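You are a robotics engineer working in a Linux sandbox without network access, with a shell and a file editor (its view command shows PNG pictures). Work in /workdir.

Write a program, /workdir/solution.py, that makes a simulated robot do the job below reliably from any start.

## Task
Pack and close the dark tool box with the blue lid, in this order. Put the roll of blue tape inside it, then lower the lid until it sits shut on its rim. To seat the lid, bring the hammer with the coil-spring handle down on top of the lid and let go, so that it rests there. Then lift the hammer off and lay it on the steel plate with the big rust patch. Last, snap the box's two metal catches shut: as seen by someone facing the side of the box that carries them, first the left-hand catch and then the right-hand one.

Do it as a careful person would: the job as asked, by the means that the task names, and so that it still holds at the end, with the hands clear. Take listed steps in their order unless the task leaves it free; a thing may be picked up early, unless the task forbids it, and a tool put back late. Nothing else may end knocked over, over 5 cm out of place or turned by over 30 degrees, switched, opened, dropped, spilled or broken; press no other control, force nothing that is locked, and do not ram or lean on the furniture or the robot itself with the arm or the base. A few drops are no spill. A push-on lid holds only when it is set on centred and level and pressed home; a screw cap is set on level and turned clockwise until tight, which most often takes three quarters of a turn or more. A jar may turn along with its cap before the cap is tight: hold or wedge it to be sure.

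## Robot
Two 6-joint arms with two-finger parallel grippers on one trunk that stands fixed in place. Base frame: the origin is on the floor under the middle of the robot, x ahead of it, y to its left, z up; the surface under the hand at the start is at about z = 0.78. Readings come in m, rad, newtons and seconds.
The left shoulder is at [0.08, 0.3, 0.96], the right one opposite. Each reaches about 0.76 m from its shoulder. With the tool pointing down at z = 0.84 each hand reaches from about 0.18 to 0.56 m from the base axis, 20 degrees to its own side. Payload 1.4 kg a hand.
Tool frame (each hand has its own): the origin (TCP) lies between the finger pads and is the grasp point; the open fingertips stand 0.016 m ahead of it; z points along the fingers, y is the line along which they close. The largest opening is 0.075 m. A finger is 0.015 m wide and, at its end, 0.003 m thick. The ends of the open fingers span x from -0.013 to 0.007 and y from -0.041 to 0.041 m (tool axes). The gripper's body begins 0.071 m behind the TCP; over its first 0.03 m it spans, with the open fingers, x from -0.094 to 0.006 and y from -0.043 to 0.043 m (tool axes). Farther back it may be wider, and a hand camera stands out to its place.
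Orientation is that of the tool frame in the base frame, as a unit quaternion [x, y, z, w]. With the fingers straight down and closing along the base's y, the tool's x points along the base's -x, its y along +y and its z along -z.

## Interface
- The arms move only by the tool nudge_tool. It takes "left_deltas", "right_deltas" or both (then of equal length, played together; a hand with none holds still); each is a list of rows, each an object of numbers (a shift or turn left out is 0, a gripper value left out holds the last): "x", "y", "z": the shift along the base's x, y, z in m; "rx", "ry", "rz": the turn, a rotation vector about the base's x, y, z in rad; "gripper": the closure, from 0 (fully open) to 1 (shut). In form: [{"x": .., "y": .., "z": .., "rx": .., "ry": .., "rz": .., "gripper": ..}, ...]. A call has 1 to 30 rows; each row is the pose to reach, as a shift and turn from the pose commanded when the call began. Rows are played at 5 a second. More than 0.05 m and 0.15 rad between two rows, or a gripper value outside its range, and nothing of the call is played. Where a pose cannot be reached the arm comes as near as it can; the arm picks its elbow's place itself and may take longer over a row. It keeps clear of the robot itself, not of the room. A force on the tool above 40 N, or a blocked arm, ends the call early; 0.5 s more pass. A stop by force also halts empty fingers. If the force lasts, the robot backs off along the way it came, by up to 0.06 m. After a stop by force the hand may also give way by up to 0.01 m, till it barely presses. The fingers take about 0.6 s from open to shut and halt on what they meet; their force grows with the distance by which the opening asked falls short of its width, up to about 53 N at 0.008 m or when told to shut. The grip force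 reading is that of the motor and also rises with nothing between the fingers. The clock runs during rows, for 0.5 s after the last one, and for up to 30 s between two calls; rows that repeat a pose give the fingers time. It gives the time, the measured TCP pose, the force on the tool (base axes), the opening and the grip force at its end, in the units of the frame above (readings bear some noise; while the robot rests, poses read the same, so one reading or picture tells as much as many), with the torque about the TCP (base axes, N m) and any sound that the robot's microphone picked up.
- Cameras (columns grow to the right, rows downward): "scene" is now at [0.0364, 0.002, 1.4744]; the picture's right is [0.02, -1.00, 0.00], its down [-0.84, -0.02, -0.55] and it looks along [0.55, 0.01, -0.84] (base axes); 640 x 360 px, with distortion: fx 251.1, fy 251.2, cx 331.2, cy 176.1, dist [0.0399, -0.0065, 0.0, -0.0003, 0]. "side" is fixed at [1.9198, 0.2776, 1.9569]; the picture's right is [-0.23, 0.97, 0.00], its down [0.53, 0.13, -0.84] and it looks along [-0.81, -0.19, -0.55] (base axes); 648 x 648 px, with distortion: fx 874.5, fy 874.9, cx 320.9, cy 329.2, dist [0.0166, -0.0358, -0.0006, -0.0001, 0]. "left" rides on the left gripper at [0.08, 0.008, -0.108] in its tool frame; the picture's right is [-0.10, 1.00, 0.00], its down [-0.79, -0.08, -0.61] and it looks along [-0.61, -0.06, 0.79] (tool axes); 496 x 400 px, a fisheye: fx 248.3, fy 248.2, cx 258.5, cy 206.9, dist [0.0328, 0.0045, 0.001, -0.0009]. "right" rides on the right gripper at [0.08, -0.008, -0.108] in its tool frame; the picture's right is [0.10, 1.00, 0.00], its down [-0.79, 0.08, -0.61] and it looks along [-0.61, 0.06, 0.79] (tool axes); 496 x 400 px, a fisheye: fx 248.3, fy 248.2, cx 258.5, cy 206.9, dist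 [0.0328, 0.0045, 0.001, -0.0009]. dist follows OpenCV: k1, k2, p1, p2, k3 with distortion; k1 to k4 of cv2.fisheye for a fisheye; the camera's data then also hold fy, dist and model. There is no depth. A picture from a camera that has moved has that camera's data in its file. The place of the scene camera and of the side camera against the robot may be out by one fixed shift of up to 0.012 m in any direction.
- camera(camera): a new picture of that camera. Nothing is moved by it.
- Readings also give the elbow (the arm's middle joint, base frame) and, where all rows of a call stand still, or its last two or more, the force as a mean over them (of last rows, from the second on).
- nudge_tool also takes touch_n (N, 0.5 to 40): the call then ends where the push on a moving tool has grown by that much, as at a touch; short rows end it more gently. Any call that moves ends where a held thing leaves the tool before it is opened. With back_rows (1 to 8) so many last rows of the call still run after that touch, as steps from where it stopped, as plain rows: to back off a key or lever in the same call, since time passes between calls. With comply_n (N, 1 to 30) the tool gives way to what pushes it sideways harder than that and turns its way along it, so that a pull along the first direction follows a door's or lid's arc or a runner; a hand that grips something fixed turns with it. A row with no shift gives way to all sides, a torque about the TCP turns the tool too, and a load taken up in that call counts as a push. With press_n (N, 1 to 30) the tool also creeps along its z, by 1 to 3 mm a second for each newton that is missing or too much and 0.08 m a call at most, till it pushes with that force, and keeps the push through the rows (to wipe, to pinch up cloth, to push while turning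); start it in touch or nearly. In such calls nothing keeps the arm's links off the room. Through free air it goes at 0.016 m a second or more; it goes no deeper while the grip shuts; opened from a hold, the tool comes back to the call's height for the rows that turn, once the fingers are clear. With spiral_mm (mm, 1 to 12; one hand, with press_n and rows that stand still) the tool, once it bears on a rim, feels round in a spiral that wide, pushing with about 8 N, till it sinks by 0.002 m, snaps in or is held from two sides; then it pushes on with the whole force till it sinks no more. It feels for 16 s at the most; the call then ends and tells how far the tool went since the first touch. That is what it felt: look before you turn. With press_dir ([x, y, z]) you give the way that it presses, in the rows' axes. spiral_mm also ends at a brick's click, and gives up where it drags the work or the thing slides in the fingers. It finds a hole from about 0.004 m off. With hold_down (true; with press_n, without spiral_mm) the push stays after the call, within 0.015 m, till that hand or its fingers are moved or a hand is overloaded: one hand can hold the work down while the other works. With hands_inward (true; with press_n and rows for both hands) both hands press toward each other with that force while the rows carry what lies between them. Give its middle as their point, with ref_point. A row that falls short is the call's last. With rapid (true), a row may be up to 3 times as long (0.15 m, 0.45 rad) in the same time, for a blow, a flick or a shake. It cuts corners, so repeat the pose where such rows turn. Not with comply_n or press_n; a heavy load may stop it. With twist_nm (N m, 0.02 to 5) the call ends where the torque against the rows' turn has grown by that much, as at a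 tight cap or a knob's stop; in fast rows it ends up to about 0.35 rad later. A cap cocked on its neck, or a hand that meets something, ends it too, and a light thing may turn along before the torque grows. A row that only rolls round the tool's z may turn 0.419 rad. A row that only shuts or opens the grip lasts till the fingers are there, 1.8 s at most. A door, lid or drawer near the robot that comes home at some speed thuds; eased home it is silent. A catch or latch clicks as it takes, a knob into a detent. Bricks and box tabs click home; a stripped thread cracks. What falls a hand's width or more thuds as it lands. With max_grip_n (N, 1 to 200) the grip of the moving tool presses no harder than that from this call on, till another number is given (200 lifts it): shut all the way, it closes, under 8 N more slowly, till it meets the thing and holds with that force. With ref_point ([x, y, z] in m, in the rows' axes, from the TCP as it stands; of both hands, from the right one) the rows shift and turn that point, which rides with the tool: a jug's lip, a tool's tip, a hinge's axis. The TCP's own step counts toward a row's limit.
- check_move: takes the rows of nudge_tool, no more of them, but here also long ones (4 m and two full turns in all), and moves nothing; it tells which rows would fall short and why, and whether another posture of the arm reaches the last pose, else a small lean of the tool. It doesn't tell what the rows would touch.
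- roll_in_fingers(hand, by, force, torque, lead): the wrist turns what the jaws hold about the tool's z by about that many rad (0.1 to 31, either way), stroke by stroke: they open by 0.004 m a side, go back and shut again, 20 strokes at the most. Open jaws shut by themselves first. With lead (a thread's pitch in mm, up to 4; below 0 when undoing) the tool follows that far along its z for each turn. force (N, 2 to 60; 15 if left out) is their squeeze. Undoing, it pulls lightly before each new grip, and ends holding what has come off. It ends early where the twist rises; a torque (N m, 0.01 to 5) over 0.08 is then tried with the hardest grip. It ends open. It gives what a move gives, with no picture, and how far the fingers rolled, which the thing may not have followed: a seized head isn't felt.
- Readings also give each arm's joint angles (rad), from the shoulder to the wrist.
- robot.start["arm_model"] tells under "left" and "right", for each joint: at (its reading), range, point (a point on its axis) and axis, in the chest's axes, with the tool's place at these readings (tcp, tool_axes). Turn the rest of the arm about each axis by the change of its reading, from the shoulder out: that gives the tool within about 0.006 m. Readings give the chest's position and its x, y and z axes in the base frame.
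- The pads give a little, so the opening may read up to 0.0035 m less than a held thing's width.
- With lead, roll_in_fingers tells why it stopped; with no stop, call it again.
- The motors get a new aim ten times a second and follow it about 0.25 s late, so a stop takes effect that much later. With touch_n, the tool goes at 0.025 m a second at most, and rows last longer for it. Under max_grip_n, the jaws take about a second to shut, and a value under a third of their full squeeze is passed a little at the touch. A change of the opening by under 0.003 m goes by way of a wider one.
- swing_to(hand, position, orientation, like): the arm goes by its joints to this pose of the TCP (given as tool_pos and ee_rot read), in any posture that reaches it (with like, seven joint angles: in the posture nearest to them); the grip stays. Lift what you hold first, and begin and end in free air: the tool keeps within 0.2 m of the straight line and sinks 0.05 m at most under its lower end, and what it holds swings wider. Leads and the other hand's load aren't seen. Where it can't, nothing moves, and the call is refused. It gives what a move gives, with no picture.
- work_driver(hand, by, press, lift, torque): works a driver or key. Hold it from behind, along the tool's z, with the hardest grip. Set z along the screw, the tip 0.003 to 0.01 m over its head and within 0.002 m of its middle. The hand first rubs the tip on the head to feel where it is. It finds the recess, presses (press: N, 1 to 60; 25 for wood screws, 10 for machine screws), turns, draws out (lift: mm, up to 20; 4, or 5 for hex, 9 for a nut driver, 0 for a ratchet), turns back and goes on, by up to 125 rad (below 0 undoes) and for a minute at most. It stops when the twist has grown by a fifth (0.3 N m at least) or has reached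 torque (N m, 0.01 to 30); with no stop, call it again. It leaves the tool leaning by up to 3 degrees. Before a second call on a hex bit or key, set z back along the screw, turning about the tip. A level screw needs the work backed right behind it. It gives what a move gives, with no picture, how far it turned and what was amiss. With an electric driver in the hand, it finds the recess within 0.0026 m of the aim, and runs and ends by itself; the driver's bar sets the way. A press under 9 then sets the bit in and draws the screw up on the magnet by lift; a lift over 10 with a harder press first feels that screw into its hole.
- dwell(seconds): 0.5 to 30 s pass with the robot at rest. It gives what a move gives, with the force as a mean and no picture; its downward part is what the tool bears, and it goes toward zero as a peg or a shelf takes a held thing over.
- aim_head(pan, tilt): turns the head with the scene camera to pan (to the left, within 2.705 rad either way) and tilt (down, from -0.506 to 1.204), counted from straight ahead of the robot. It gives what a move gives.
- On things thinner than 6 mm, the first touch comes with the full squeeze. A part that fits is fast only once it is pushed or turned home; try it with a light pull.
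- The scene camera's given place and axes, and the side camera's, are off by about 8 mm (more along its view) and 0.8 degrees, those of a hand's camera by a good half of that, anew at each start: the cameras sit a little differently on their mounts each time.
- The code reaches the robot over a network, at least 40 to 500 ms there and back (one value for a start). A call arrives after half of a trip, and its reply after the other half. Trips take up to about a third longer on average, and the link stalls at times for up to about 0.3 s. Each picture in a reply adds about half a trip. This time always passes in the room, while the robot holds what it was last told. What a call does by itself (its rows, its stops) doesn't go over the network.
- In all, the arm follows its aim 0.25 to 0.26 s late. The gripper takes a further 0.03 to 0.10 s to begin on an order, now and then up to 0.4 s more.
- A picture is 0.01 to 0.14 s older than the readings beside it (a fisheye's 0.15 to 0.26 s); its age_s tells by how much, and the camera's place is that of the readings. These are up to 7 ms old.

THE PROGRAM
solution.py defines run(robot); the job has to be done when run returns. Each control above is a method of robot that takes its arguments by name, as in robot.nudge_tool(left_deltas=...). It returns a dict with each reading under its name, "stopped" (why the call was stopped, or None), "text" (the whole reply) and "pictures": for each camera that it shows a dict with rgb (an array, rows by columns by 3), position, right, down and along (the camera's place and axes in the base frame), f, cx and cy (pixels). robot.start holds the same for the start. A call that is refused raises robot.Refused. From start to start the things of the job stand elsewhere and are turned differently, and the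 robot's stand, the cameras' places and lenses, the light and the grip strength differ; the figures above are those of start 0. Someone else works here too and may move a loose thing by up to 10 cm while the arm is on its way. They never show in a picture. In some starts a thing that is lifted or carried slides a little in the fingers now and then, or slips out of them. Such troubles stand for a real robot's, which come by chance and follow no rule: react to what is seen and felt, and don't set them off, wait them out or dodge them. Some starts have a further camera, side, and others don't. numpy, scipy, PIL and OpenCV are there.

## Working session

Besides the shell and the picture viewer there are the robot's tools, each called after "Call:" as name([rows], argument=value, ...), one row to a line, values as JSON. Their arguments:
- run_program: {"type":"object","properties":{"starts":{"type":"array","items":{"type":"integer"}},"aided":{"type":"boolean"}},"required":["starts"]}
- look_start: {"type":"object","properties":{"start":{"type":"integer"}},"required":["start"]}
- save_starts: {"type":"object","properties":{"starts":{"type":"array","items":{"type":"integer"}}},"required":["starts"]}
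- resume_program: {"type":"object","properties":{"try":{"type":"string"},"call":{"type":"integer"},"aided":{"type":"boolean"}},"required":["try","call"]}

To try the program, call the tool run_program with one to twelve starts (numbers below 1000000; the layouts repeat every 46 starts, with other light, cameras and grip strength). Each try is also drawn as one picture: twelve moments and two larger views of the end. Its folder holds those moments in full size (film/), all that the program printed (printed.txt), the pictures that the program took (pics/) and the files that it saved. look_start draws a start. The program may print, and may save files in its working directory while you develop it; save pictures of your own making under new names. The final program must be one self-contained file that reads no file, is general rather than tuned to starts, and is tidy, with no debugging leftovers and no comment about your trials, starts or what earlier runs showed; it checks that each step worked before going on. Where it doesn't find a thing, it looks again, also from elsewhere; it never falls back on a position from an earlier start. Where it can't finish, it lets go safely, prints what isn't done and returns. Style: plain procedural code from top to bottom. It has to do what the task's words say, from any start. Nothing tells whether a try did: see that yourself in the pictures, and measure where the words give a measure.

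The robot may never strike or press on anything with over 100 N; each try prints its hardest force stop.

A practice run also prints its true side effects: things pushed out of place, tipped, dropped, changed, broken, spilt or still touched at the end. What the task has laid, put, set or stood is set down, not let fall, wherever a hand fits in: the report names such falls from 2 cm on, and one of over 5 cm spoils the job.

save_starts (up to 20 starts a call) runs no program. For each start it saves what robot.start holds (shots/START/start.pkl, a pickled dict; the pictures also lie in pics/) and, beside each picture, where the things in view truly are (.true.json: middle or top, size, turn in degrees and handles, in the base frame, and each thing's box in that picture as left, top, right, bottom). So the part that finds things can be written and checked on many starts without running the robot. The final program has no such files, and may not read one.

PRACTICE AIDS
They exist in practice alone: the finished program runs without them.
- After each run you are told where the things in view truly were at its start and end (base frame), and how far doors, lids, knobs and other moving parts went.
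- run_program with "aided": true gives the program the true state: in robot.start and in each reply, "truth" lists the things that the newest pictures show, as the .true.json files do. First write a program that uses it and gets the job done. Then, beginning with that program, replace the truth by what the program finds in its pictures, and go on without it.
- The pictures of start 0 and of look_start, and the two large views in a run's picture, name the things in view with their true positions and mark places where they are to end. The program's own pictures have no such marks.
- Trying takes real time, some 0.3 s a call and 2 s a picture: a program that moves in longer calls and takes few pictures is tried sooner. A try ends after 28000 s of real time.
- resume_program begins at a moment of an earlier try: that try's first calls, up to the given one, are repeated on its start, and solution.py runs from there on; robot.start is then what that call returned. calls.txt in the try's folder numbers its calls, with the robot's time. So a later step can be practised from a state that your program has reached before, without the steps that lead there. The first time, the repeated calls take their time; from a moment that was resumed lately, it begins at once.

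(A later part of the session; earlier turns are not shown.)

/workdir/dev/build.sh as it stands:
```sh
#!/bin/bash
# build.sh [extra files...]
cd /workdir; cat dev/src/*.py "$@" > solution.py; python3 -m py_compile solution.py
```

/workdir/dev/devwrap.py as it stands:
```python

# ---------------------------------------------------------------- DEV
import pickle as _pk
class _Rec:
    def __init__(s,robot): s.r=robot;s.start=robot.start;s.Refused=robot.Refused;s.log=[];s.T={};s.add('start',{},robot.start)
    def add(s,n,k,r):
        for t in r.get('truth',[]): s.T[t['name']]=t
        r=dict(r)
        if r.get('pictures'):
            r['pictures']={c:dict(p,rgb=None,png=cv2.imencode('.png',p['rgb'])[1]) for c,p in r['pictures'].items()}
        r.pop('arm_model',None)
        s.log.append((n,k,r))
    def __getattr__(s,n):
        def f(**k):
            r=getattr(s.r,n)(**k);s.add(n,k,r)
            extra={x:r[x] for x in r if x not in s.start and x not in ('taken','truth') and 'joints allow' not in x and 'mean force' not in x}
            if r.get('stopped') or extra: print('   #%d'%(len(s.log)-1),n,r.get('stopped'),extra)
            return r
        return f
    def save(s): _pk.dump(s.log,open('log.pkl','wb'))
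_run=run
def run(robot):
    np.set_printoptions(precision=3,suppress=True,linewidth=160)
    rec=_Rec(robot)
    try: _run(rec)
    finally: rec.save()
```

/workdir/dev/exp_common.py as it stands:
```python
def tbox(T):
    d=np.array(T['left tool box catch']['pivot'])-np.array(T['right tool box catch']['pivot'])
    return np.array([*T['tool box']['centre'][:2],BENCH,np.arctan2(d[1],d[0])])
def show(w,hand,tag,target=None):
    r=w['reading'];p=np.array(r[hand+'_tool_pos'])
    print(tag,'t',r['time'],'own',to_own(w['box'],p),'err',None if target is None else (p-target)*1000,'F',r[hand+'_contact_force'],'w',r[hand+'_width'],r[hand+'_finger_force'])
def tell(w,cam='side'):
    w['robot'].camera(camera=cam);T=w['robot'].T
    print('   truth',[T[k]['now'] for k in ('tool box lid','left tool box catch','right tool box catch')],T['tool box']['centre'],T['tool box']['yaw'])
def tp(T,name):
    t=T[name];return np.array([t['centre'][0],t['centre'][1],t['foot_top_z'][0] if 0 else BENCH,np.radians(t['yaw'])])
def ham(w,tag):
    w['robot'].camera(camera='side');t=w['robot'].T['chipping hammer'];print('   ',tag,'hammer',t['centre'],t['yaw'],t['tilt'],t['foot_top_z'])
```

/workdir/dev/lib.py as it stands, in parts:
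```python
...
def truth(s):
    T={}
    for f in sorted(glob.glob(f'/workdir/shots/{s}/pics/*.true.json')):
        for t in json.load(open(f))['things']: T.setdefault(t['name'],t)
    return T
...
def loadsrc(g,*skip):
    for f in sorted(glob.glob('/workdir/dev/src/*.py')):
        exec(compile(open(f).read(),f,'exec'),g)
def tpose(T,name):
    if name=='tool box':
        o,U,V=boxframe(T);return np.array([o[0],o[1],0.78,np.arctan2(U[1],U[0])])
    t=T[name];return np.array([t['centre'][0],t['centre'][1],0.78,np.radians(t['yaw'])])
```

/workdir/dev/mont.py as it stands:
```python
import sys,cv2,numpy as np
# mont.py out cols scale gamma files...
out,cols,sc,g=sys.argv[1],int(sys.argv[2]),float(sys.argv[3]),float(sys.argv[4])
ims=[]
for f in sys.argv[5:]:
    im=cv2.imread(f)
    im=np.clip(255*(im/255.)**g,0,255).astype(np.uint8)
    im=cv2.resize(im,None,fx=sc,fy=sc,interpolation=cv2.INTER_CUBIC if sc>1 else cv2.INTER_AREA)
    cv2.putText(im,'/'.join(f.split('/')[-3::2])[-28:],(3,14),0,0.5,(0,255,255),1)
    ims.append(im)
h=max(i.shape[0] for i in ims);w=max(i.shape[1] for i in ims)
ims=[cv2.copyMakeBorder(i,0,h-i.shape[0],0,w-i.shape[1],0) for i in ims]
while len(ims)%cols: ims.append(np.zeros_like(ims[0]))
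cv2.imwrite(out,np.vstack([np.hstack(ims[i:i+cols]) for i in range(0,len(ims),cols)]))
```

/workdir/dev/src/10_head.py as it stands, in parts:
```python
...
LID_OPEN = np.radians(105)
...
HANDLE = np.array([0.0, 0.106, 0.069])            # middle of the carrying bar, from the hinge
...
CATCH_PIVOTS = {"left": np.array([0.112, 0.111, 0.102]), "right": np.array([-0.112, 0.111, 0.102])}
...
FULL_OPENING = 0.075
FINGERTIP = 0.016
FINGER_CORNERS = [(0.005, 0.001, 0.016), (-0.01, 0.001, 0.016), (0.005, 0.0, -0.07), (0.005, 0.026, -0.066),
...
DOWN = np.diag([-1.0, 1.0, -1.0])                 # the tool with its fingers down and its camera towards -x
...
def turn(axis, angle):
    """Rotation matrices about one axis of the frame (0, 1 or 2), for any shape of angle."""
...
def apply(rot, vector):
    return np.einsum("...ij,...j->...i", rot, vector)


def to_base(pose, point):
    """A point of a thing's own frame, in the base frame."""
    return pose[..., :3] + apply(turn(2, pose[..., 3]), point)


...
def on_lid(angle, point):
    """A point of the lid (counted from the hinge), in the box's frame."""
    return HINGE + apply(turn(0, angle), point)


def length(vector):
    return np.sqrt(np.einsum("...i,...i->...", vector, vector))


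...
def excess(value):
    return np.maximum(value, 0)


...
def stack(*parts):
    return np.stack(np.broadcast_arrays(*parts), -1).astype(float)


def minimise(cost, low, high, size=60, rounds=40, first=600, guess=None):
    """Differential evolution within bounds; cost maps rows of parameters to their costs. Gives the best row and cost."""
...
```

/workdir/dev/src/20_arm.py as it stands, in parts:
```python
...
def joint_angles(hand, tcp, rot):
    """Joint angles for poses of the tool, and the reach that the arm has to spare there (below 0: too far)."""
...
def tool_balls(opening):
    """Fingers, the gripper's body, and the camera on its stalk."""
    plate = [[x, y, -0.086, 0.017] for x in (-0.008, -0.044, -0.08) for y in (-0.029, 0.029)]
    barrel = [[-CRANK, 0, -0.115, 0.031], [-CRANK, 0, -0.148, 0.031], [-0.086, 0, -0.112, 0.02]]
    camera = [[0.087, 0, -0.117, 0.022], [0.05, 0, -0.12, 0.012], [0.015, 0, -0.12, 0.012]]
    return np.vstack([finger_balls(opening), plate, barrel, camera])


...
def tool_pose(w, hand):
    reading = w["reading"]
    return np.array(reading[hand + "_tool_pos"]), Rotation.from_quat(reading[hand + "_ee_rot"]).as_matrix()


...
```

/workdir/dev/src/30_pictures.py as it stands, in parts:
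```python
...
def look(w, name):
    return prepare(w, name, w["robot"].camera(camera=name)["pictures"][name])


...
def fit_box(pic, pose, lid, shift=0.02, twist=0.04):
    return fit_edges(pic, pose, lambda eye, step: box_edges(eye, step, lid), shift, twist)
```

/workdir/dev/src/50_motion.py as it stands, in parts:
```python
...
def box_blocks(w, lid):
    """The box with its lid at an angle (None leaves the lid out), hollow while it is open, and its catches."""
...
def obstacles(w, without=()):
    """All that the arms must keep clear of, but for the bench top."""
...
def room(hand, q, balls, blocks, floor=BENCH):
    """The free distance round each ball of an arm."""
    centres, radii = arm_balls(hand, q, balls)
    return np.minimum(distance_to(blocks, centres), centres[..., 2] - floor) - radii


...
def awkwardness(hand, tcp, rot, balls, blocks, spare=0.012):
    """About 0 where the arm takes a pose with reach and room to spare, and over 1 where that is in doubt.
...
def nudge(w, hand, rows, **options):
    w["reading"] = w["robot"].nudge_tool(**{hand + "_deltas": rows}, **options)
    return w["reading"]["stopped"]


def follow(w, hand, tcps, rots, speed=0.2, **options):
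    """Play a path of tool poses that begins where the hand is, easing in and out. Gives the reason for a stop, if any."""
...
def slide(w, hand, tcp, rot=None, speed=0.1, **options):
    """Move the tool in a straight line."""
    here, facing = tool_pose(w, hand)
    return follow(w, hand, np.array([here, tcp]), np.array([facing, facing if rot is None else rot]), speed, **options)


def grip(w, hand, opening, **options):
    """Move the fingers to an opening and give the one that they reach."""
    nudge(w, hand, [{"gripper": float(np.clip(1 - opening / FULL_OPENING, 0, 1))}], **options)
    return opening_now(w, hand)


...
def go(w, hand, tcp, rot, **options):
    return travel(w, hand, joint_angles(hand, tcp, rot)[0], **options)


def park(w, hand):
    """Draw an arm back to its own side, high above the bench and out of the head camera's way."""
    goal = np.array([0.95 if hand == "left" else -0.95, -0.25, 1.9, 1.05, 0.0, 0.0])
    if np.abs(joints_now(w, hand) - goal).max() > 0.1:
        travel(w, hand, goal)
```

```bash
cd /workdir; cat > dev/showlog.py <<'E'
import sys,pickle,numpy as np
np.set_printoptions(precision=3,suppress=True,linewidth=200)
log=pickle.load(open(sys.argv[1]+'/log.pkl','rb'));h=sys.argv[2];a,b=int(sys.argv[3]),int(sys.argv[4])
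for i,(n,k,r) in enumerate(log):
    if not a<=i<=b: continue
    if 'left_tool_pos' not in r: print(i,n,k);continue
    d=k.get(h+'_deltas');last=None if not d else {x:round(v,3) for x,v in d[-1].items() if abs(v)>5e-4 or x=='gripper'}
    print(i,n[:5],r['time'],d and len(d),last,{x:v for x,v in k.items() if 'deltas' not in x and x!='press_dir'},'->',r[h+'_tool_pos'],'F',r[h+'_contact_force'],'w',r[h+'_width'],r[h+'_finger_force'],(r.get('stopped') or '')[:70],r.get('heard',''))
E
python3 dev/showlog.py runs/007_start20 left 6 28; python3 dev/mont.py dev/m0.png 3 1 0.7 runs/007_start20/pics/{008,018,033}_left.png
```

```text
6 nudge 11.8 13 {'x': 0.276, 'y': -0.262, 'z': -0.158, 'rx': -0.038, 'ry': 0.089, 'rz': -1.121} {} -> [0.4888, 0.2562, 0.8646] F [-8.3, 1.4, -0.5] w 0.0551 0.0  
7 camera {'camera': 'left'}
8 nudge 14.1 5 {'x': 0.021, 'y': -0.004, 'z': -0.049, 'rx': 0.001, 'ry': -0.001, 'rz': -0.01} {} -> [0.5089, 0.2537, 0.8169] F [-5.5, 1.5, 0.4] w 0.0551 0.0  
9 nudge 15.4 4 {'x': 0.012, 'y': -0.003, 'z': -0.034, 'ry': -0.003, 'rz': -0.002} {'touch_n': 4} -> [0.511, 0.2536, 0.8096] F [3.3, -0.8, -0.9] w 0.0551 0.0 stopped in row 2 (left hand): the force on the tool changed by as much 
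10 nudge 16.8 1 {'gripper': 1.0} {} -> [0.5107, 0.253, 0.8096] F [0.2, -0.5, 0.3] w 0.0082 58.5  
11 camera {'camera': 'side'}
12 nudge 19.7 7 {'x': 0.005, 'y': -0.002, 'z': 0.087, 'rx': 0.002, 'ry': -0.005, 'rz': -0.003} {} -> [0.5083, 0.2521, 0.8785] F [8.0, -0.6, -4.3] w 0.0082 58.1  
13 dwell 22.5 None None {'seconds': 2} -> [0.5087, 0.2523, 0.8797] F [2.6, -0.4, -4.8] w 0.0082 58.0  
14 camera {'camera': 'side'}
15 camera {'camera': 'left'}
16 nudge 25.2 5 {'x': -0.093, 'y': -0.001, 'z': 0.067, 'rx': -0.003, 'ry': -0.048, 'rz': 0.001} {} -> [0.4219, 0.2518, 0.9554] F [7.4, -0.6, -1.9] w 0.0082 57.5  
17 nudge 27.0 5 {'x': 0.094, 'z': -0.058, 'rx': -0.001, 'ry': 0.009, 'rz': 0.006} {} -> [0.5081, 0.2495, 0.8992] F [-8.4, 0.3, -4.4] w 0.0082 58.8  
18 camera {'camera': 'side'}
19 nudge 29.5 6 {'x': 0.008, 'y': 0.002, 'z': -0.072, 'rx': -0.002, 'ry': 0.012, 'rz': -0.006} {} -> [0.5215, 0.2512, 0.8339] F [4.5, -1.0, -0.4] w 0.0 44.4  
20 nudge 30.5 5 {'x': -0.005, 'z': -0.057, 'rx': -0.003, 'ry': 0.014, 'rz': -0.002} {'touch_n': 7} -> [0.522, 0.251, 0.8338] F [-0.2, -1.0, -0.2] w 0.0 45.0 stopped in row 1 (left hand): the held thing left the tool; the comman 
21 camera {'camera': 'side'}
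22 nudge 32.3 1 {'gripper': 0.267} {} -> [0.522, 0.2509, 0.8338] F [1.2, -0.5, 0.8] w 0.0542 0.0  
23 nudge 34.1 5 {'x': -0.029, 'y': 0.005, 'z': 0.029, 'rx': -0.005, 'ry': 0.016, 'rz': -0.003} {} -> [0.4944, 0.2547, 0.8585] F [4.9, -1.1, -0.7] w 0.0542 0.1  
24 camera {'camera': 'side'}
25 camera {'camera': 'scene'}
26 nudge 36.0 1 {'gripper': 0.267} {} -> [0.4943, 0.2548, 0.8585] F [4.7, -0.3, -1.2] w 0.0542 0.1  
27 nudge 37.4 3 {'x': -0.014, 'y': 0.006, 'z': 0.004, 'rx': -0.001, 'ry': 0.001, 'rz': -0.005} {} -> [0.4769, 0.2616, 0.8628] F [5.8, -1.9, 0.1] w 0.0542 0.1  
28 camera {'camera': 'left'}
```

View /workdir/dev/m0.png

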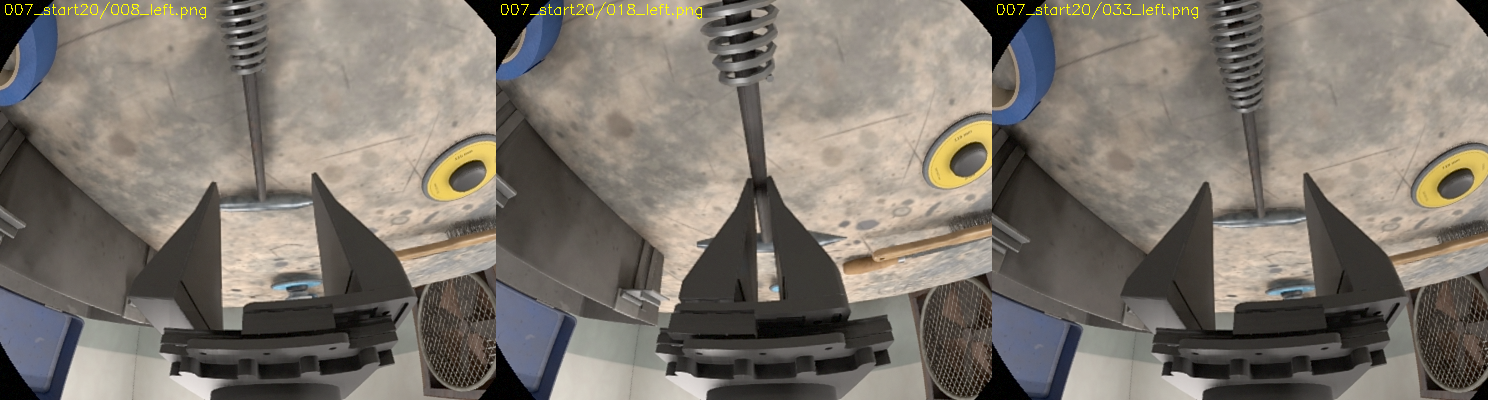

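```bash
cd /workdir; cat > dev/exp2.py <<'E'
def run(robot):
    w={'robot':robot,'reading':robot.start,'box':tbox(robot.T),'lid':LID_OPEN,'open catches':['left','right']}
    park(w,'left');park(w,'right');tell(w,'scene')
    for along in (0.08,0.055,0.03,0.004):
        robot.camera(camera='scene')
        h=tp(robot.T,'chipping hammer');w['hammer']=h
        head=h[3] if np.cos(h[3])>0 else h[3]+np.pi
        rot=turn(2,head)@turn(1,-0.35)@DOWN
        p=to_base(h,np.array([along,0,0.017]))
        grip(w,'left',0.05)
        go(w,'left',p-0.07*rot[:,2],rot);look(w,'left')
        slide(w,'left',p-0.02*rot[:,2],rot)
        nudge(w,'left',[{}]*12,press_n=4,press_dir=[0,0,-1]);show(w,'left','touch %.3f'%along,p);print(w['reading']['text'][:200])
        grip(w,'left',0.0);show(w,'left','gripped',p);ham(w,'gripped');look(w,'left')
        slide(w,'left',p+[0,0,0.1],rot);w['reading']=robot.dwell(seconds=2);show(w,'left','lifted',p+[0,0,0.1]);print(w['reading']['left_wrist_torque']);ham(w,'lifted')
        look(w,'left')
        slide(w,'left',p+[-0.1,0,0.15],rot,0.22);slide(w,'left',p+[0,0,0.1],rot,0.22);ham(w,'moved')
        slide(w,'left',p+[0,0,0.03],rot)
        nudge(w,'left',[{}]*12,press_n=6,press_dir=[0,0,-1]);show(w,'left','down',p);ham(w,'down')
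        grip(w,'left',0.04);show(w,'left','opened',p);slide(w,'left',p-0.07*rot[:,2],rot);ham(w,'left')
E
dev/build.sh dev/exp_common.py dev/exp2.py dev/devwrap.py
```

```text
(no output)
```

Call:
run_program(starts=[20], aided=true)

```text
start 20: the program ran to its end; ended at 129 s after 91 calls; force stops 0; side effects: none; picture: runs/008_start20/film.png
truly, at the start (base frame, m): masking tape middle [0.338, 0.1, 0.792], turned 90.0 degrees; tool box middle [0.546, -0.07, 0.841], turned 180.0 degrees; tool box lid middle [0.546, -0.245, 0.998], turned to 105.0 degrees (shut 0.0, open 105.0); chipping hammer middle [0.462, 0.261, 0.794], turned -10.0 degrees; rusty base plate middle [0.475, -0.308, 0.784], turned 175.0 degrees; left tool box catch middle [0.658, 0.06, 0.879], turned to 90.0 degrees (shut 0.0, open 90.0); right tool box catch middle [0.434, 0.06, 0.879], turned to 90.0 degrees (shut 0.0, open 90.0); small bolt middle [0.474, 0.55, 0.784], turned 90.0 degrees; fine grinding disc middle [0.598, 0.47, 0.789], turned 120.0 degrees; small bolt middle [0.514, 0.55, 0.784], turned 90.0 degrees; tube offcut middle [0.695, -0.55, 0.792], turned -170.0 degrees; socket switch middle [0.374, 0.695, 0.834], turned to 10.0 degrees (shut -10.0, open 10.0); fibre sanding disc middle [0.618, 0.631, 0.782], turned 120.0 degrees; fibre sanding disc middle [0.609, 0.641, 0.784], turned 160.0 degrees; vice jaw middle [0.298, -0.81, 0.85], slid to -0.0 (shut 0.0, open 0.08); wire brush middle [0.75, 0.5, 0.8], turned 90.0 degrees
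truly, at the end (base frame, m): masking tape middle [0.338, 0.1, 0.792], turned 90.0 degrees; tool box middle [0.546, -0.07, 0.841], turned 180.0 degrees; tool box lid middle [0.546, -0.245, 0.998], turned to 105.0 degrees (shut 0.0, open 105.0); chipping hammer middle [0.492, 0.273, 0.794], turned -7.0 degrees; rusty base plate middle [0.475, -0.308, 0.784], turned 175.0 degrees; left tool box catch middle [0.658, 0.06, 0.879], turned to 90.0 degrees (shut 0.0, open 90.0); right tool box catch middle [0.434, 0.06, 0.879], turned to 90.0 degrees (shut 0.0, open 90.0); fine grinding disc middle [0.598, 0.47, 0.789], turned 120.0 degrees; small bolt middle [0.474, 0.55, 0.784], turned 90.0 degrees; small bolt middle [0.514, 0.55, 0.784], turned 90.0 degrees; vice jaw middle [0.298, -0.81, 0.85], slid to -0.0 (shut 0.0, open 0.08); vice screw bar middle [0.223, -0.81, 0.826], turned to -0.0 degrees (shut 0.0, open 200.0); wire brush middle [0.75, 0.5, 0.8], turned 90.0 degrees; fibre sanding disc middle [0.618, 0.631, 0.782], turned 120.0 degrees; fibre sanding disc middle [0.609, 0.641, 0.784], turned 160.0 degrees; socket switch middle [0.374, 0.695, 0.834], turned to 10.0 degrees (shut -10.0, open 10.0)
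truly, parts that move: tool box lid turns from 0 (shut) to 105 (open) degrees: 105 at the start, 105 to 105 on the way, 105 at the end; left tool box catch turns from 0 (shut) to 90 (open) degrees: 90 at the start, 90 to 90 on the way, 90 at the end; right tool box catch turns from 0 (shut) to 90 (open) degrees: 90 at the start, 90 to 90 on the way, 90 at the end; socket switch turns from -10 (shut) to 10 (open) degrees: 10 at the start, 10 to 10 on the way, 10 at the end; vice jaw slides from 0 (shut) to 80 (open) mm: -0 at the start, -0 to -0 on the way, -0 at the end; vice screw bar turns from 0 (shut) to 200 (open) degrees: -0 at the start, -0 to -0 on the way, -0 at the end
hammer [0.454, 0.266, 0.863] -8.0 8 [0.827, 0.899]
    moved hammer [0.46, 0.265, 0.888] -8.0 1 [0.872, 0.905]
down t 64.6 own [-0.026  0.325  0.024] err [ 1.777 -0.096  6.7  ] F [0.3, 0.0, 0.4] w 0.0086 57.6
    down hammer [0.468, 0.267, 0.794] -8.0 2 [0.776, 0.812]
opened t 66.3 own [-0.023  0.325  0.023] err [4.277 0.004 6.5  ] F [-1.9, 0.2, 1.9] w 0.0404 0.1
    left hammer [0.468, 0.267, 0.794] -8.0 2 [0.774, 0.813]
touch 0.030 t 77.1 own [-0.052  0.334  0.02 ] err [-3.308  1.575  2.6  ] F [-0.3, 0.6, 5.9] w 0.0504 0.1
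time: 77.1
left_tool_pos: [0.4944, 0.2644, 0.7996]
left_ee_rot: [0.068, 0.98, -0.012, 0.187]
left_contact_force: [-0.3, 0.6, 5.9]
left_mean force: [-0.83, -0.34, 3.87]
left_wrist_torque: [0.11, 0.14, 
gripped t 78.4 own [-0.049  0.341  0.019] err [-0.608  7.875  2.2  ] F [-1.1, 0.9, 4.6] w 0.0085 58.3
    gripped hammer [0.471, 0.281, 0.794] -7.0 2 [0.774, 0.813]
lifted t 84.4 own [-0.064  0.332  0.086] err [-15.608  -0.625 -31.2  ] F [-0.1, -0.1, -5.4] w 0.0085 57.8
[0.03, 0.0, -0.01]
    lifted hammer [0.455, 0.272, 0.862] -7.0 9 [0.825, 0.899]
    moved hammer [0.463, 0.267, 0.892] -8.0 4 [0.866, 0.918]
down t 94.5 own [-0.042  0.332  0.02 ] err [ 6.192 -0.725  3.4  ] F [0.3, -1.6, 1.0] w 0.0085 58.1
    down hammer [0.477, 0.269, 0.794] -8.0 2 [0.774, 0.813]
opened t 96.4 own [-0.042  0.328  0.021] err [ 6.292 -4.925  3.7  ] F [-1.2, -0.2, 1.6] w 0.0403 0.0
    left hammer [0.477, 0.269, 0.794] -8.0 2 [0.774, 0.813]
touch 0.004 t 107.4 own [-0.07   0.341  0.019] err [-4.661  2.357  2.3  ] F [-0.7, -0.4, 6.6] w 0.0505 0.0
time: 107.4
left_tool_pos: [0.4763, 0.2708, 0.7993]
left_ee_rot: [0.068, 0.981, -0.009, 0.183]
left_contact_force: [-0.7, -0.4, 6.6]
left_mean force: [-0.48, 0.16, 4.49]
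left_wrist_torque: [0.09, 0.08
gripped t 108.6 own [-0.068  0.344  0.019] err [-2.561  5.957  2.   ] F [-2.2, 1.3, 5.9] w 0.0086 57.8
    gripped hammer [0.48, 0.281, 0.794] -7.0 2 [0.774, 0.813]
lifted t 114.5 own [-0.083  0.338  0.085] err [-17.661  -0.843 -31.8  ] F [0.0, 1.1, -5.8] w 0.0086 58.0
[0.01, 0.08, 0.0]
    lifted hammer [0.463, 0.274, 0.859] -7.0 8 [0.822, 0.895]
    moved hammer [0.474, 0.269, 0.89] -7.0 6 [0.861, 0.92]
down t 124.7 own [-0.055  0.339  0.023] err [9.939 0.457 5.7  ] F [-0.6, -1.4, 0.7] w 0.0085 58.0
    down hammer [0.492, 0.272, 0.795] -7.0 3 [0.774, 0.816]
opened t 126.4 own [-0.053  0.338  0.023] err [11.939 -0.043  5.9  ] F [1.1, 0.0, 0.3] w 0.0404 0.1
    left hammer [0.492, 0.273, 0.794] -7.0 2 [0.774, 0.813]
```

```bash
cd /workdir; cut -c1-170 runs/008_start20/printed.txt | head -40;  python3 dev/showlog.py runs/008_start20 left 6 26
```

```text
   truth [105.0, 90.0, 90.0] [0.546, -0.07, 0.841] 180.0
touch 0.080 t 17.1 own [-0.006  0.319  0.019] err [-0.985  1.892  2.5  ] F [-0.9, -0.1, 5.4] w 0.0499 0.0
time: 17.1
left_tool_pos: [0.5398, 0.249, 0.7995]
left_ee_rot: [0.086, 0.98, -0.013, 0.177]
left_contact_force: [-0.9, -0.1, 5.4]
left_mean force: [-0.94, 0.37, 4.21]
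left_wrist_torque: [0.09, 0.08, 0
gripped t 18.5 own [-0.005  0.323  0.019] err [0.115 5.592 2.4  ] F [-1.4, 1.5, 5.5] w 0.0083 58.0
    gripped hammer [0.464, 0.272, 0.794] -9.0 2 [0.774, 0.813]
lifted t 24.4 own [-0.015  0.316  0.084] err [ -9.685  -1.008 -32.7  ] F [-1.2, 0.3, -4.8] w 0.0083 57.9
[0.0, -0.23, -0.04]
    lifted hammer [0.454, 0.266, 0.86] -10.0 4 [0.834, 0.886]
    moved hammer [0.459, 0.261, 0.892] -9.0 1 [0.875, 0.908]
down t 34.6 own [-0.005  0.317  0.022] err [0.215 0.092 4.8  ] F [0.6, -0.7, 1.2] w 0.0083 58.2
    down hammer [0.464, 0.264, 0.794] -9.0 1 [0.776, 0.812]
opened t 36.3 own [-0.004  0.317  0.022] err [ 1.015 -0.108  5.2  ] F [-1.0, -0.1, 0.8] w 0.0405 0.1
    left hammer [0.464, 0.264, 0.794] -9.0 2 [0.774, 0.813]
touch 0.055 t 47.2 own [-0.031  0.327  0.02 ] err [-3.223  1.604  2.6  ] F [-0.5, 0.2, 5.4] w 0.0506 0.1
time: 47.2
left_tool_pos: [0.5151, 0.257, 0.7996]
left_ee_rot: [0.076, 0.979, -0.014, 0.187]
left_contact_force: [-0.5, 0.2, 5.4]
left_mean force: [-0.91, 0.03, 3.86]
left_wrist_torque: [0.11, 0.12, -
gripped t 48.6 own [-0.028  0.334  0.019] err [-0.723  8.804  2.2  ] F [-2.4, 1.2, 4.3] w 0.0086 58.3
    gripped hammer [0.466, 0.278, 0.794] -8.0 2 [0.774, 0.813]
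lifted t 54.5 own [-0.04   0.322  0.085] err [-12.223  -3.296 -31.9  ] F [1.1, 0.6, -5.8] w 0.0086 58.0
[0.04, -0.09, -0.04]
    lifted hammer [0.454, 0.266, 0.863] -8.0 8 [0.827, 0.899]
    moved hammer [0.46, 0.265, 0.888] -8.0 1 [0.872, 0.905]
down t 64.6 own [-0.026  0.325  0.024] err [ 1.777 -0.096  6.7  ] F [0.3, 0.0, 0.4] w 0.0086 57.6
    down hammer [0.468, 0.267, 0.794] -8.0 2 [0.776, 0.812]
opened t 66.3 own [-0.023  0.325  0.023] err [4.277 0.004 6.5  ] F [-1.9, 0.2, 1.9] w 0.0404 0.1
    left hammer [0.468, 0.267, 0.794] -8.0 2 [0.774, 0.813]
touch 0.030 t 77.1 own [-0.052  0.334  0.02 ] err [-3.308  1.575  2.6  ] F [-0.3, 0.6, 5.9] w 0.0504 0.1
time: 77.1
left_tool_pos: [0.4944, 0.2644, 0.7996]
left_ee_rot: [0.068, 0.98, -0.012, 0.187]
left_contact_force: [-0.3, 0.6, 5.9]
6 nudge 11.6 13 {'x': 0.3, 'y': -0.266, 'z': -0.158, 'rx': -0.039, 'ry': 0.087, 'rz': -1.116} {} -> [0.5132, 0.2514, 0.8664] F [-3.1, 0.6, 1.2] w 0.0499 0.0  
7 camera {'camera': 'left'}
8 nudge 13.9 5 {'x': 0.021, 'y': -0.003, 'z': -0.051, 'rx': 0.002, 'ry': 0.005, 'rz': -0.02} {} -> [0.5346, 0.2496, 0.8156] F [-8.8, 1.1, 0.4] w 0.0499 0.0  
9 nudge 17.1 12 {} {'press_n': 4} -> [0.5398, 0.249, 0.7995] F [-0.9, -0.1, 5.4] w 0.0499 0.0  
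10 nudge 18.5 1 {'gripper': 1.0} {} -> [0.5409, 0.2527, 0.7994] F [-1.4, 1.5, 5.5] w 0.0083 58.0  
11 camera {'camera': 'side'}
12 camera {'camera': 'left'}
13 nudge 21.6 7 {'y': -0.006, 'z': 0.098, 'rx': -0.013, 'ry': 0.014} {} -> [0.5308, 0.2463, 0.8638] F [-1.1, 0.9, -5.2] w 0.0083 57.5  
14 dwell 24.4 None None {'seconds': 2} -> [0.5311, 0.2461, 0.8643] F [-1.2, 0.3, -4.8] w 0.0083 57.9  
15 camera {'camera': 'side'}
16 camera {'camera': 'left'}
17 nudge 27.2 5 {'x': -0.09, 'y': 0.001, 'z': 0.083, 'rx': 0.001, 'ry': -0.054, 'rz': 0.01} {} -> [0.4468, 0.2439, 0.9542] F [10.2, 0.2, -1.3] w 0.0083 57.6  
18 nudge 29.0 5 {'x': 0.094, 'y': 0.003, 'z': -0.057, 'rx': 0.01, 'ry': 0.01, 'rz': 0.004} {} -> [0.5365, 0.2446, 0.9007] F [-4.2, -0.8, -3.2] w 0.0083 58.6  
19 camera {'camera': 'side'}
20 nudge 31.4 6 {'x': 0.004, 'y': 0.003, 'z': -0.074, 'rx': 0.002, 'ry': 0.007, 'rz': 0.003} {} -> [0.5413, 0.247, 0.8317] F [-0.4, -1.1, -2.7] w 0.0083 57.7  
21 nudge 34.6 12 {} {'press_n': 6} -> [0.541, 0.2472, 0.8018] F [0.6, -0.7, 1.2] w 0.0083 58.2  
22 camera {'camera': 'side'}
23 nudge 36.3 1 {'gripper': 0.467} {} -> [0.5418, 0.247, 0.8022] F [-1.0, -0.1, 0.8] w 0.0405 0.1  
24 nudge 38.3 6 {'x': -0.025, 'y': 0.004, 'z': 0.061, 'rx': 0.001, 'ry': 0.011} {} -> [0.5193, 0.2507, 0.8537] F [1.4, -1.4, -3.5] w 0.0405 0.0  
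25 camera {'camera': 'side'}
26 camera {'camera': 'scene'}
```

```bash
cd /workdir; sed -i 's/^BALANCE_AT = .*/BALANCE_AT = 0.036/' dev/src/10_head.py
cat >> dev/src/50_motion.py <<'E'


def press(w, hand, direction, force, seconds):
    """Creep along a direction until the tool pushes with a force."""
    return nudge(w, hand, [{}] * round(5 * seconds), press_n=force, press_dir=list(direction))
E
cat > dev/src/60_plans.py <<'E'


# ---------------------------------------------------------------- choosing grips

def astride(heading, pitch, tilt):
    """The tool with its fingers on either side of a level bar: pitched towards the bar's heading, tilted about it."""
    return turn(2, heading) @ turn(0, tilt) @ turn(1, -pitch) @ DOWN


def lid_grip(box, angle, choice):
    """The tool's pose on the carrying bar. A choice holds: place along the bar, pitch, tilt when open, tilt when shut."""
    share = angle / LID_OPEN
    tilt = choice[..., 2] * excess(2 * share - 1) + choice[..., 3] * excess(1 - 2 * share)
    tcp = to_base(box, on_lid(angle, HANDLE + stack(choice[..., 0], 0, 0)))
    return tcp, astride(box[3], choice[..., 1], angle + tilt)


def plan_lid(w):
    balls, others = tool_balls(0.04)[16:], obstacles(w, ["box"])

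    def cost(choices):
        costs = []
        for angle, back in [(w["lid"], STANDOFF), *((k * w["lid"], 0) for k in (1, 0.75, 0.5, 0.25, 0))]:
            tcp, rot = lid_grip(w["box"], angle, choices)
            costs.append(awkwardness("right", tcp - back * rot[..., 2], rot, balls, box_blocks(w, angle) + others))
        return np.max(costs, 0) + 0.6 * np.abs(choices[:, 2:]).sum(-1)

    return minimise(cost, [-0.05, 0, -0.7, -0.1], [0.03, 0.9, 0.1, 0.8], 30, 30, 300)


def catch_push(box, side, angle, choice):
    """The tool's pose with its shut fingertips behind a catch raised by an angle. A choice: heading, dip, roll, place."""
    tip = CATCH_PIVOTS[side] + stack(choice[..., 3], 0, 0) + apply(turn(0, angle), np.array([0, 0.034, -0.011]))
    rot = turn(2, box[3] + choice[..., 0]) @ turn(1, choice[..., 1] - np.pi / 2) @ DOWN @ turn(2, choice[..., 2])
    return to_base(box, tip) - apply(rot, np.array([-0.002, 0, 0.011])), rot


def plan_catch(w, side):
    balls = tool_balls(0.0)
    before = obstacles(w)
    after = obstacles(dict(w, **{"open catches": [other for other in w["open catches"] if other != side]}))

    def cost(choices):
        costs = []
        for angle, back, blocks in [(CATCH_START, STANDOFF, before), (CATCH_START, 0, before), (0.5, 0, after), (np.pi / 2, 0, after)]:
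            tcp, rot = catch_push(w["box"], side, angle, choices)
            costs.append(awkwardness("left", tcp - back * rot[..., 2], rot, balls, blocks))
        along = turn(2, -w["box"][3]) @ rot
        slope = np.arctan2(-along[:, 2, 2], -along[:, 1, 2])
        return np.max(costs, 0) + 3 * excess(slope - 0.45) + 0.3 * (1 + along[:, 1, 2]) + 10 * np.abs(choices[:, 3])

    return minimise(cost, [-1.7, -0.1, -1.6, -0.008], [0, 0.7, 1.6, 0.004], 30, 30, 300)
E
sed -i 's/^FINGERTIP = 0.016/FINGERTIP = 0.016\nSTANDOFF = 0.06\nCATCH_START = -0.6/' dev/src/10_head.py
cat > dev/t_lid.py <<'E'
import sys; sys.path.insert(0,'/workdir/dev')
from lib import *
loadsrc(globals())
np.set_printoptions(precision=2,suppress=True,linewidth=160)
for s in range(46):
    T=truth(s);w={'box':tpose(T,'tool box'),'lid':LID_OPEN,'open catches':['left','right']}
    a=plan_lid(w);w['lid']=0;b=plan_catch(w,'left');w['open catches']=['right'];c=plan_catch(w,'right')
    if max(a[1],b[1],c[1])>0.55 or s<3: print(s,w['box'][[0,1,3]],*['%.2f %s'%(x[1],x[0]) for x in (a,b,c)])
E
time python3 dev/t_lid.py
```

```text
0 [ 0.57 -0.06  0.07] 0.15 [-0.03  0.65 -0.19  0.  ] 0.03 [-1.47  0.01  1.51  0.  ] 0.02 [-1.52  0.01 -1.47 -0.  ]
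1 [ 0.57 -0.05  0.04] 0.15 [-0.05  0.63 -0.19  0.  ] 0.03 [-1.44  0.01  1.5   0.  ] 0.02 [-1.46  0.01 -1.5   0.  ]
2 [ 0.64 -0.09 -0.22] 0.28 [-0.05  0.72 -0.15  0.08] 2.56 [-0.74  0.02  1.06 -0.01] 0.04 [-1.24  0.01 -1.47  0.  ]
16 [ 0.48 -0.28  0.02] 1.45 [ 0.02  0.77 -0.7   0.  ] 0.03 [-1.47  0.02  1.51  0.  ] 0.02 [-1.54  0.03 -1.54  0.  ]
19 [ 0.68 -0.07  0.24] 1.11 [-0.05  0.8  -0.12  0.07] 0.08 [-1.16  0.    1.35 -0.  ] 0.03 [-1.52  0.04 -1.52 -0.  ]
21 [ 0.51 -0.2   0.13] 0.91 [ 0.03  0.76 -0.49 -0.  ] 0.02 [-1.58  0.02  1.5  -0.  ] 0.03 [-1.63  0.04 -1.54 -0.  ]
29 [ 0.65  0.05 -0.36] 0.64 [-0.05  0.6  -0.17  0.71] 3.94 [-0.37  0.13  0.74 -0.01] 0.12 [-0.9  0.1 -1.6  0. ]
35 [ 0.51 -0.14  0.26] 0.87 [ 0.01  0.76 -0.5   0.  ] 0.02 [-1.6   0.02  1.5  -0.  ] 0.03 [-1.67  0.09 -1.51 -0.  ]
36 [ 0.63 -0.17  0.18] 0.57 [-0.02  0.76 -0.22 -0.  ] 0.06 [-1.24  0.    1.36  0.  ] 0.02 [-1.61  0.03  1.52  0.  ]
40 [ 0.64 -0.18  0.24] 1.27 [-0.05  0.81 -0.24 -0.  ] 0.06 [-1.26 -0.    1.37 -0.  ] 0.02 [-1.64  0.02  1.48  0.  ]
43 [ 0.67 -0.12  0.  ] 0.22 [-0.05  0.74 -0.12  0.  ] 0.66 [-0.89  0.07  1.48 -0.01] 0.02 [-1.57  0.01  1.51 -0.  ]
real	1m11.964s
user	0m59.067s
sys	0m1.010s
```

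```bash
cd /workdir; cat > dev/t_c.py <<'E'
import sys; sys.path.insert(0,'/workdir/dev')
from lib import *
loadsrc(globals())
np.set_printoptions(precision=3,suppress=True,linewidth=160)
def why(hand,tcp,rot,balls,blocks):
    q,left=joint_angles(hand,tcp,rot);free=room(hand,q,balls,blocks)
    wanted = np.r_[np.clip(0.25 * length(balls[:, :3]) - 0.012, -0.008, 0.02), np.full(12, 0.025)]
    i=np.argmax(wanted-free)
    print('    q',q,'spare %.3f'%left,'ball',i,balls[i] if i<len(balls) else 'link%d'%(i-len(balls)),'free %.3f wanted %.3f'%(free[i],wanted[i]))
if __name__=='__main__':
  for s in (2,29,43):
    T=truth(s);w={'box':tpose(T,'tool box'),'lid':0,'open catches':['left','right']}
    c,v=plan_catch(w,'left');print(s,c,v)
    before=obstacles(w);after=obstacles(dict(w,**{'open catches':['right']}))
    for angle, back, blocks in [(CATCH_START, STANDOFF, before), (CATCH_START, 0, before), (0.5, 0, after), (np.pi / 2, 0, after)]:
        tcp,rot=catch_push(w['box'],'left',angle,c);why('left',tcp-back*rot[:,2],rot,tool_balls(0),blocks)
  for s in (16,19,21,40):
    T=truth(s);w={'box':tpose(T,'tool box'),'lid':LID_OPEN,'open catches':['left','right']}
    c,v=plan_lid(w);print(s,c,v)
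    for angle, back in [(w["lid"], STANDOFF), *((k * w["lid"], 0) for k in (1, 0.75, 0.5, 0.25, 0))]:
        tcp, rot = lid_grip(w["box"], angle, c);why('right',tcp-back*rot[:,2],rot,tool_balls(0.04)[16:],box_blocks(w,angle)+obstacles(w,['box']))
E
python3 dev/t_c.py
```

```text
2 [-0.739  0.017  1.059 -0.008] 2.5574632962989803
    q [-0.2    1.333  1.077 -0.816 -0.76   1.075] spare 0.045 ball 25 [ 0.087  0.    -0.117  0.022] free 0.011 wanted 0.020
    q [-0.269  1.716  0.266 -0.39  -0.692  1.073] spare 0.000 ball 25 [ 0.087  0.    -0.117  0.022] free 0.010 wanted 0.020
    q [-0.247  1.527  0.515 -0.449 -0.714  1.074] spare 0.005 ball 15 [-0.086 -0.011 -0.067  0.012] free 0.024 wanted 0.015
    q [-0.286  1.465  0.532 -0.405 -0.674  1.073] spare 0.006 ball 15 [-0.086 -0.011 -0.067  0.012] free 0.000 wanted 0.015
29 [-0.37   0.126  0.743 -0.007] 3.936965261857596
    q [-0.051  1.168  1.22  -0.656 -0.668  0.843] spare 0.061 ball 20 [-0.08  -0.029 -0.086  0.017] free -0.003 wanted 0.018
    q [-0.113  1.438  0.683 -0.397 -0.607  0.831] spare 0.013 ball 20 [-0.08  -0.029 -0.086  0.017] free -0.017 wanted 0.018
    q [-0.092  1.382  0.653 -0.309 -0.628  0.835] spare 0.011 ball 20 [-0.08  -0.029 -0.086  0.017] free -0.011 wanted 0.018
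    q [-0.131  1.283  0.747 -0.307 -0.589  0.828] spare 0.017 ball 20 [-0.08  -0.029 -0.086  0.017] free -0.009 wanted 0.018
43 [-0.886  0.075  1.479 -0.008] 0.6578091295811359
    q [-0.242  1.277  1.192 -0.805 -0.642  1.535] spare 0.057 ball 24 [-0.086  0.    -0.112  0.02 ] free 0.046 wanted 0.020
    q [-0.302  1.558  0.601 -0.499 -0.582  1.528] spare 0.008 ball 37 link9 free 0.032 wanted 0.025
    q [-0.281  1.417  0.75  -0.506 -0.603  1.531] spare 0.017 ball 37 link9 free 0.046 wanted 0.025
    q [-0.319  1.405  0.662 -0.408 -0.565  1.527] spare 0.011 ball 15 [-0.086 -0.011 -0.067  0.012] free 0.013 wanted 0.015
16 [ 0.016  0.772 -0.7    0.   ] 1.4549607334581727
    q [-0.834  0.945  0.75   1.544  1.26  -0.417] spare 0.017 ball 15 link3 free 0.025 wanted 0.025
    q [-0.715  0.792  1.106  0.973  1.25  -0.032] spare 0.048 ball 9 [ 0.087  0.    -0.117  0.022] free 0.011 wanted 0.020
    q [-0.623  0.553  1.335  0.776  1.138  0.117] spare 0.075 ball 9 [ 0.087  0.    -0.117  0.022] free 0.015 wanted 0.020
    q [-0.493  0.359  1.558  0.577  0.992  0.243] spare 0.108 ball 9 [ 0.087  0.    -0.117  0.022] free 0.016 wanted 0.020
    q [-0.236  0.175  1.709  0.51   0.503  0.136] spare 0.133 ball 9 [ 0.087  0.    -0.117  0.022] free 0.016 wanted 0.020
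    q [ 0.061  0.139  1.853  0.378 -0.03   0.031] spare 0.159 ball 9 [ 0.087  0.    -0.117  0.022] free 0.016 wanted 0.020
19 [-0.05   0.8   -0.117  0.069] 1.1052666236537547
    q [-0.331  1.282  0.953 -1.079  1.319  2.078] spare 0.032 ball 21 link9 free 0.059 wanted 0.025
    q [-0.232  1.332  0.79  -0.853  1.226  1.96 ] spare 0.019 ball 9 [ 0.087  0.    -0.117  0.022] free 0.012 wanted 0.020
    q [-0.153  1.028  0.814  0.14   1.117  1.012] spare 0.021 ball 9 [ 0.087  0.    -0.117  0.022] free 0.012 wanted 0.020
    q [-0.012  0.942  0.672  0.609  0.797  0.568] spare 0.012 ball 9 [ 0.087  0.    -0.117  0.022] free 0.012 wanted 0.020
    q [0.178 0.882 0.672 0.74  0.384 0.322] spare 0.012 ball 9 [ 0.087  0.    -0.117  0.022] free 0.012 wanted 0.020
    q [ 0.371  0.891  0.738  0.711 -0.044  0.138] spare 0.016 ball 9 [ 0.087  0.    -0.117  0.022] free 0.012 wanted 0.020
21 [ 0.028  0.76  -0.491 -0.005] 0.9061471924451665
    q [-0.645  1.102  0.601  1.478  1.405 -0.199] spare 0.008 ball 15 link3 free 0.025 wanted 0.025
    q [-0.528  0.85   1.159  0.548  1.372  0.434] spare 0.054 ball 9 [ 0.087  0.    -0.117  0.022] free 0.015 wanted 0.020
    q [-0.432  0.643  1.271  0.59   1.175  0.362] spare 0.067 ball 9 [ 0.087  0.    -0.117  0.022] free 0.016 wanted 0.020
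    q [-0.29   0.462  1.425  0.531  0.94   0.345] spare 0.088 ball 9 [ 0.087  0.    -0.117  0.022] free 0.016 wanted 0.020
    q [-0.045  0.319  1.528  0.534  0.452  0.189] spare 0.103 ball 9 [ 0.087  0.    -0.117  0.022] free 0.016 wanted 0.020
    q [ 0.225  0.309  1.637  0.439 -0.066  0.063] spare 0.121 ball 9 [ 0.087  0.    -0.117  0.022] free 0.016 wanted 0.020
40 [-0.05   0.808 -0.244 -0.   ] 1.266109342765207
    q [-0.538  1.284  0.85  -0.991  1.542  2.011] spare 0.024 ball 21 link9 free 0.058 wanted 0.025
    q [-0.435  1.226  0.867 -0.615  1.441  1.676] spare 0.025 ball 9 [ 0.087  0.    -0.117  0.022] free 0.010 wanted 0.020
    q [-0.358  1.04   0.672  0.627  1.254  0.595] spare 0.012 ball 9 [ 0.087  0.    -0.117  0.022] free 0.011 wanted 0.020
    q [-0.229  0.803  0.888  0.698  0.957  0.347] spare 0.027 ball 9 [ 0.087  0.    -0.117  0.022] free 0.011 wanted 0.020
    q [-0.027  0.597  1.14   0.623  0.51   0.141] spare 0.051 ball 9 [ 0.087  0.    -0.117  0.022] free 0.011 wanted 0.020
    q [ 0.199  0.516  1.369  0.449  0.032 -0.031] spare 0.080 ball 9 [ 0.087  0.    -0.117  0.022] free 0.011 wanted 0.020
```

```bash
cd /workdir; cat >> dev/exp_common.py <<'E'
def sight(w,hand):
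    pic=look(w,hand);tb=tbox(w['robot'].T)
    pose,score,ch=fit_box(pic,tb,w['lid']);print('   fit',hand,(pose-tb)*[1000,1000,1000,57.3],round(score,2),ch[4:]*57.3)
    return pose
def arc(w,hand,f,a,b,speed,**k):
    ps=[f(x) for x in np.linspace(a,b,12)];here,facing=tool_pose(w,hand)
    tc=np.array([x[0] for x in ps]);ro=np.array([x[1] for x in ps])
    return follow(w,hand,tc,ro,speed,**k)
E
cat > dev/exp3.py <<'E'
def run(robot):
    w={'robot':robot,'reading':robot.start,'box':tbox(robot.T),'lid':LID_OPEN,'open catches':['left','right']}
    park(w,'left');park(w,'right');tell(w,'scene')
    c,v=plan_lid(w);print(c,v)
    p,rot=lid_grip(w['box'],LID_OPEN,c)
    grip(w,'right',0.045)
    go(w,'right',p-STANDOFF*rot[:,2],rot);w['box']=sight(w,'right')
    p,rot=lid_grip(w['box'],LID_OPEN,c)
    slide(w,'right',p-0.025*rot[:,2],rot);slide(w,'right',p+0.002*rot[:,2],rot);show(w,'right','at bar',p);look(w,'right');tell(w)
    last=LID_OPEN;f=lambda a:lid_grip(w['box'],a,c)
    for a in np.radians([90,78]):
        grip(w,'right',0.0,max_grip_n=25);show(w,'right','gripped')
        arc(w,'right',f,last,a,0.06);show(w,'right','lid %d'%np.degrees(a),f(a)[0]);tell(w);last=a
        grip(w,'right',0.06);w['reading']=robot.dwell(seconds=2);tell(w)
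    grip(w,'right',0.0,max_grip_n=25)
    for a in np.radians([60,40,20,10,5,0,-3]):
        arc(w,'right',f,last,a,0.06 if a>0.3 else 0.025);show(w,'right','lid %d'%np.degrees(a),f(a)[0]);tell(w);last=a
    look(w,'right')
    grip(w,'right',0.045,max_grip_n=200);p,rot=f(0.0);slide(w,'right',p-0.08*rot[:,2],rot);tell(w);w['lid']=0.0
    park(w,'right');grip(w,'left',0.0)
    for side in ('left','right'):
        c,v=plan_catch(w,side);print(c,v)
        f=lambda a:catch_push(w['box'],side,a,c)
        p,rot=f(CATCH_START);go(w,'left',p-STANDOFF*rot[:,2],rot);w['box']=sight(w,'left')
        p,rot=f(CATCH_START);slide(w,'left',p-0.02*rot[:,2],rot);slide(w,'left',p,rot);show(w,'left','under',p);look(w,'left');last=CATCH_START
        for a in np.radians([0,30,50,65,80,90,105,120]):
            arc(w,'left',f,last,a,0.04);show(w,'left','catch %d'%np.degrees(a),f(a)[0]);tell(w);last=a
            if robot.T[side+' tool box catch']['now']<1: break
        p,rot=tool_pose(w,'left');slide(w,'left',p-0.07*rot[:,2],rot);tell(w);look(w,'left')
        w['open catches'].remove(side)
    park(w,'left');tell(w,'scene')
E
dev/build.sh dev/exp_common.py dev/exp3.py dev/devwrap.py
```

```text
(no output)
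```

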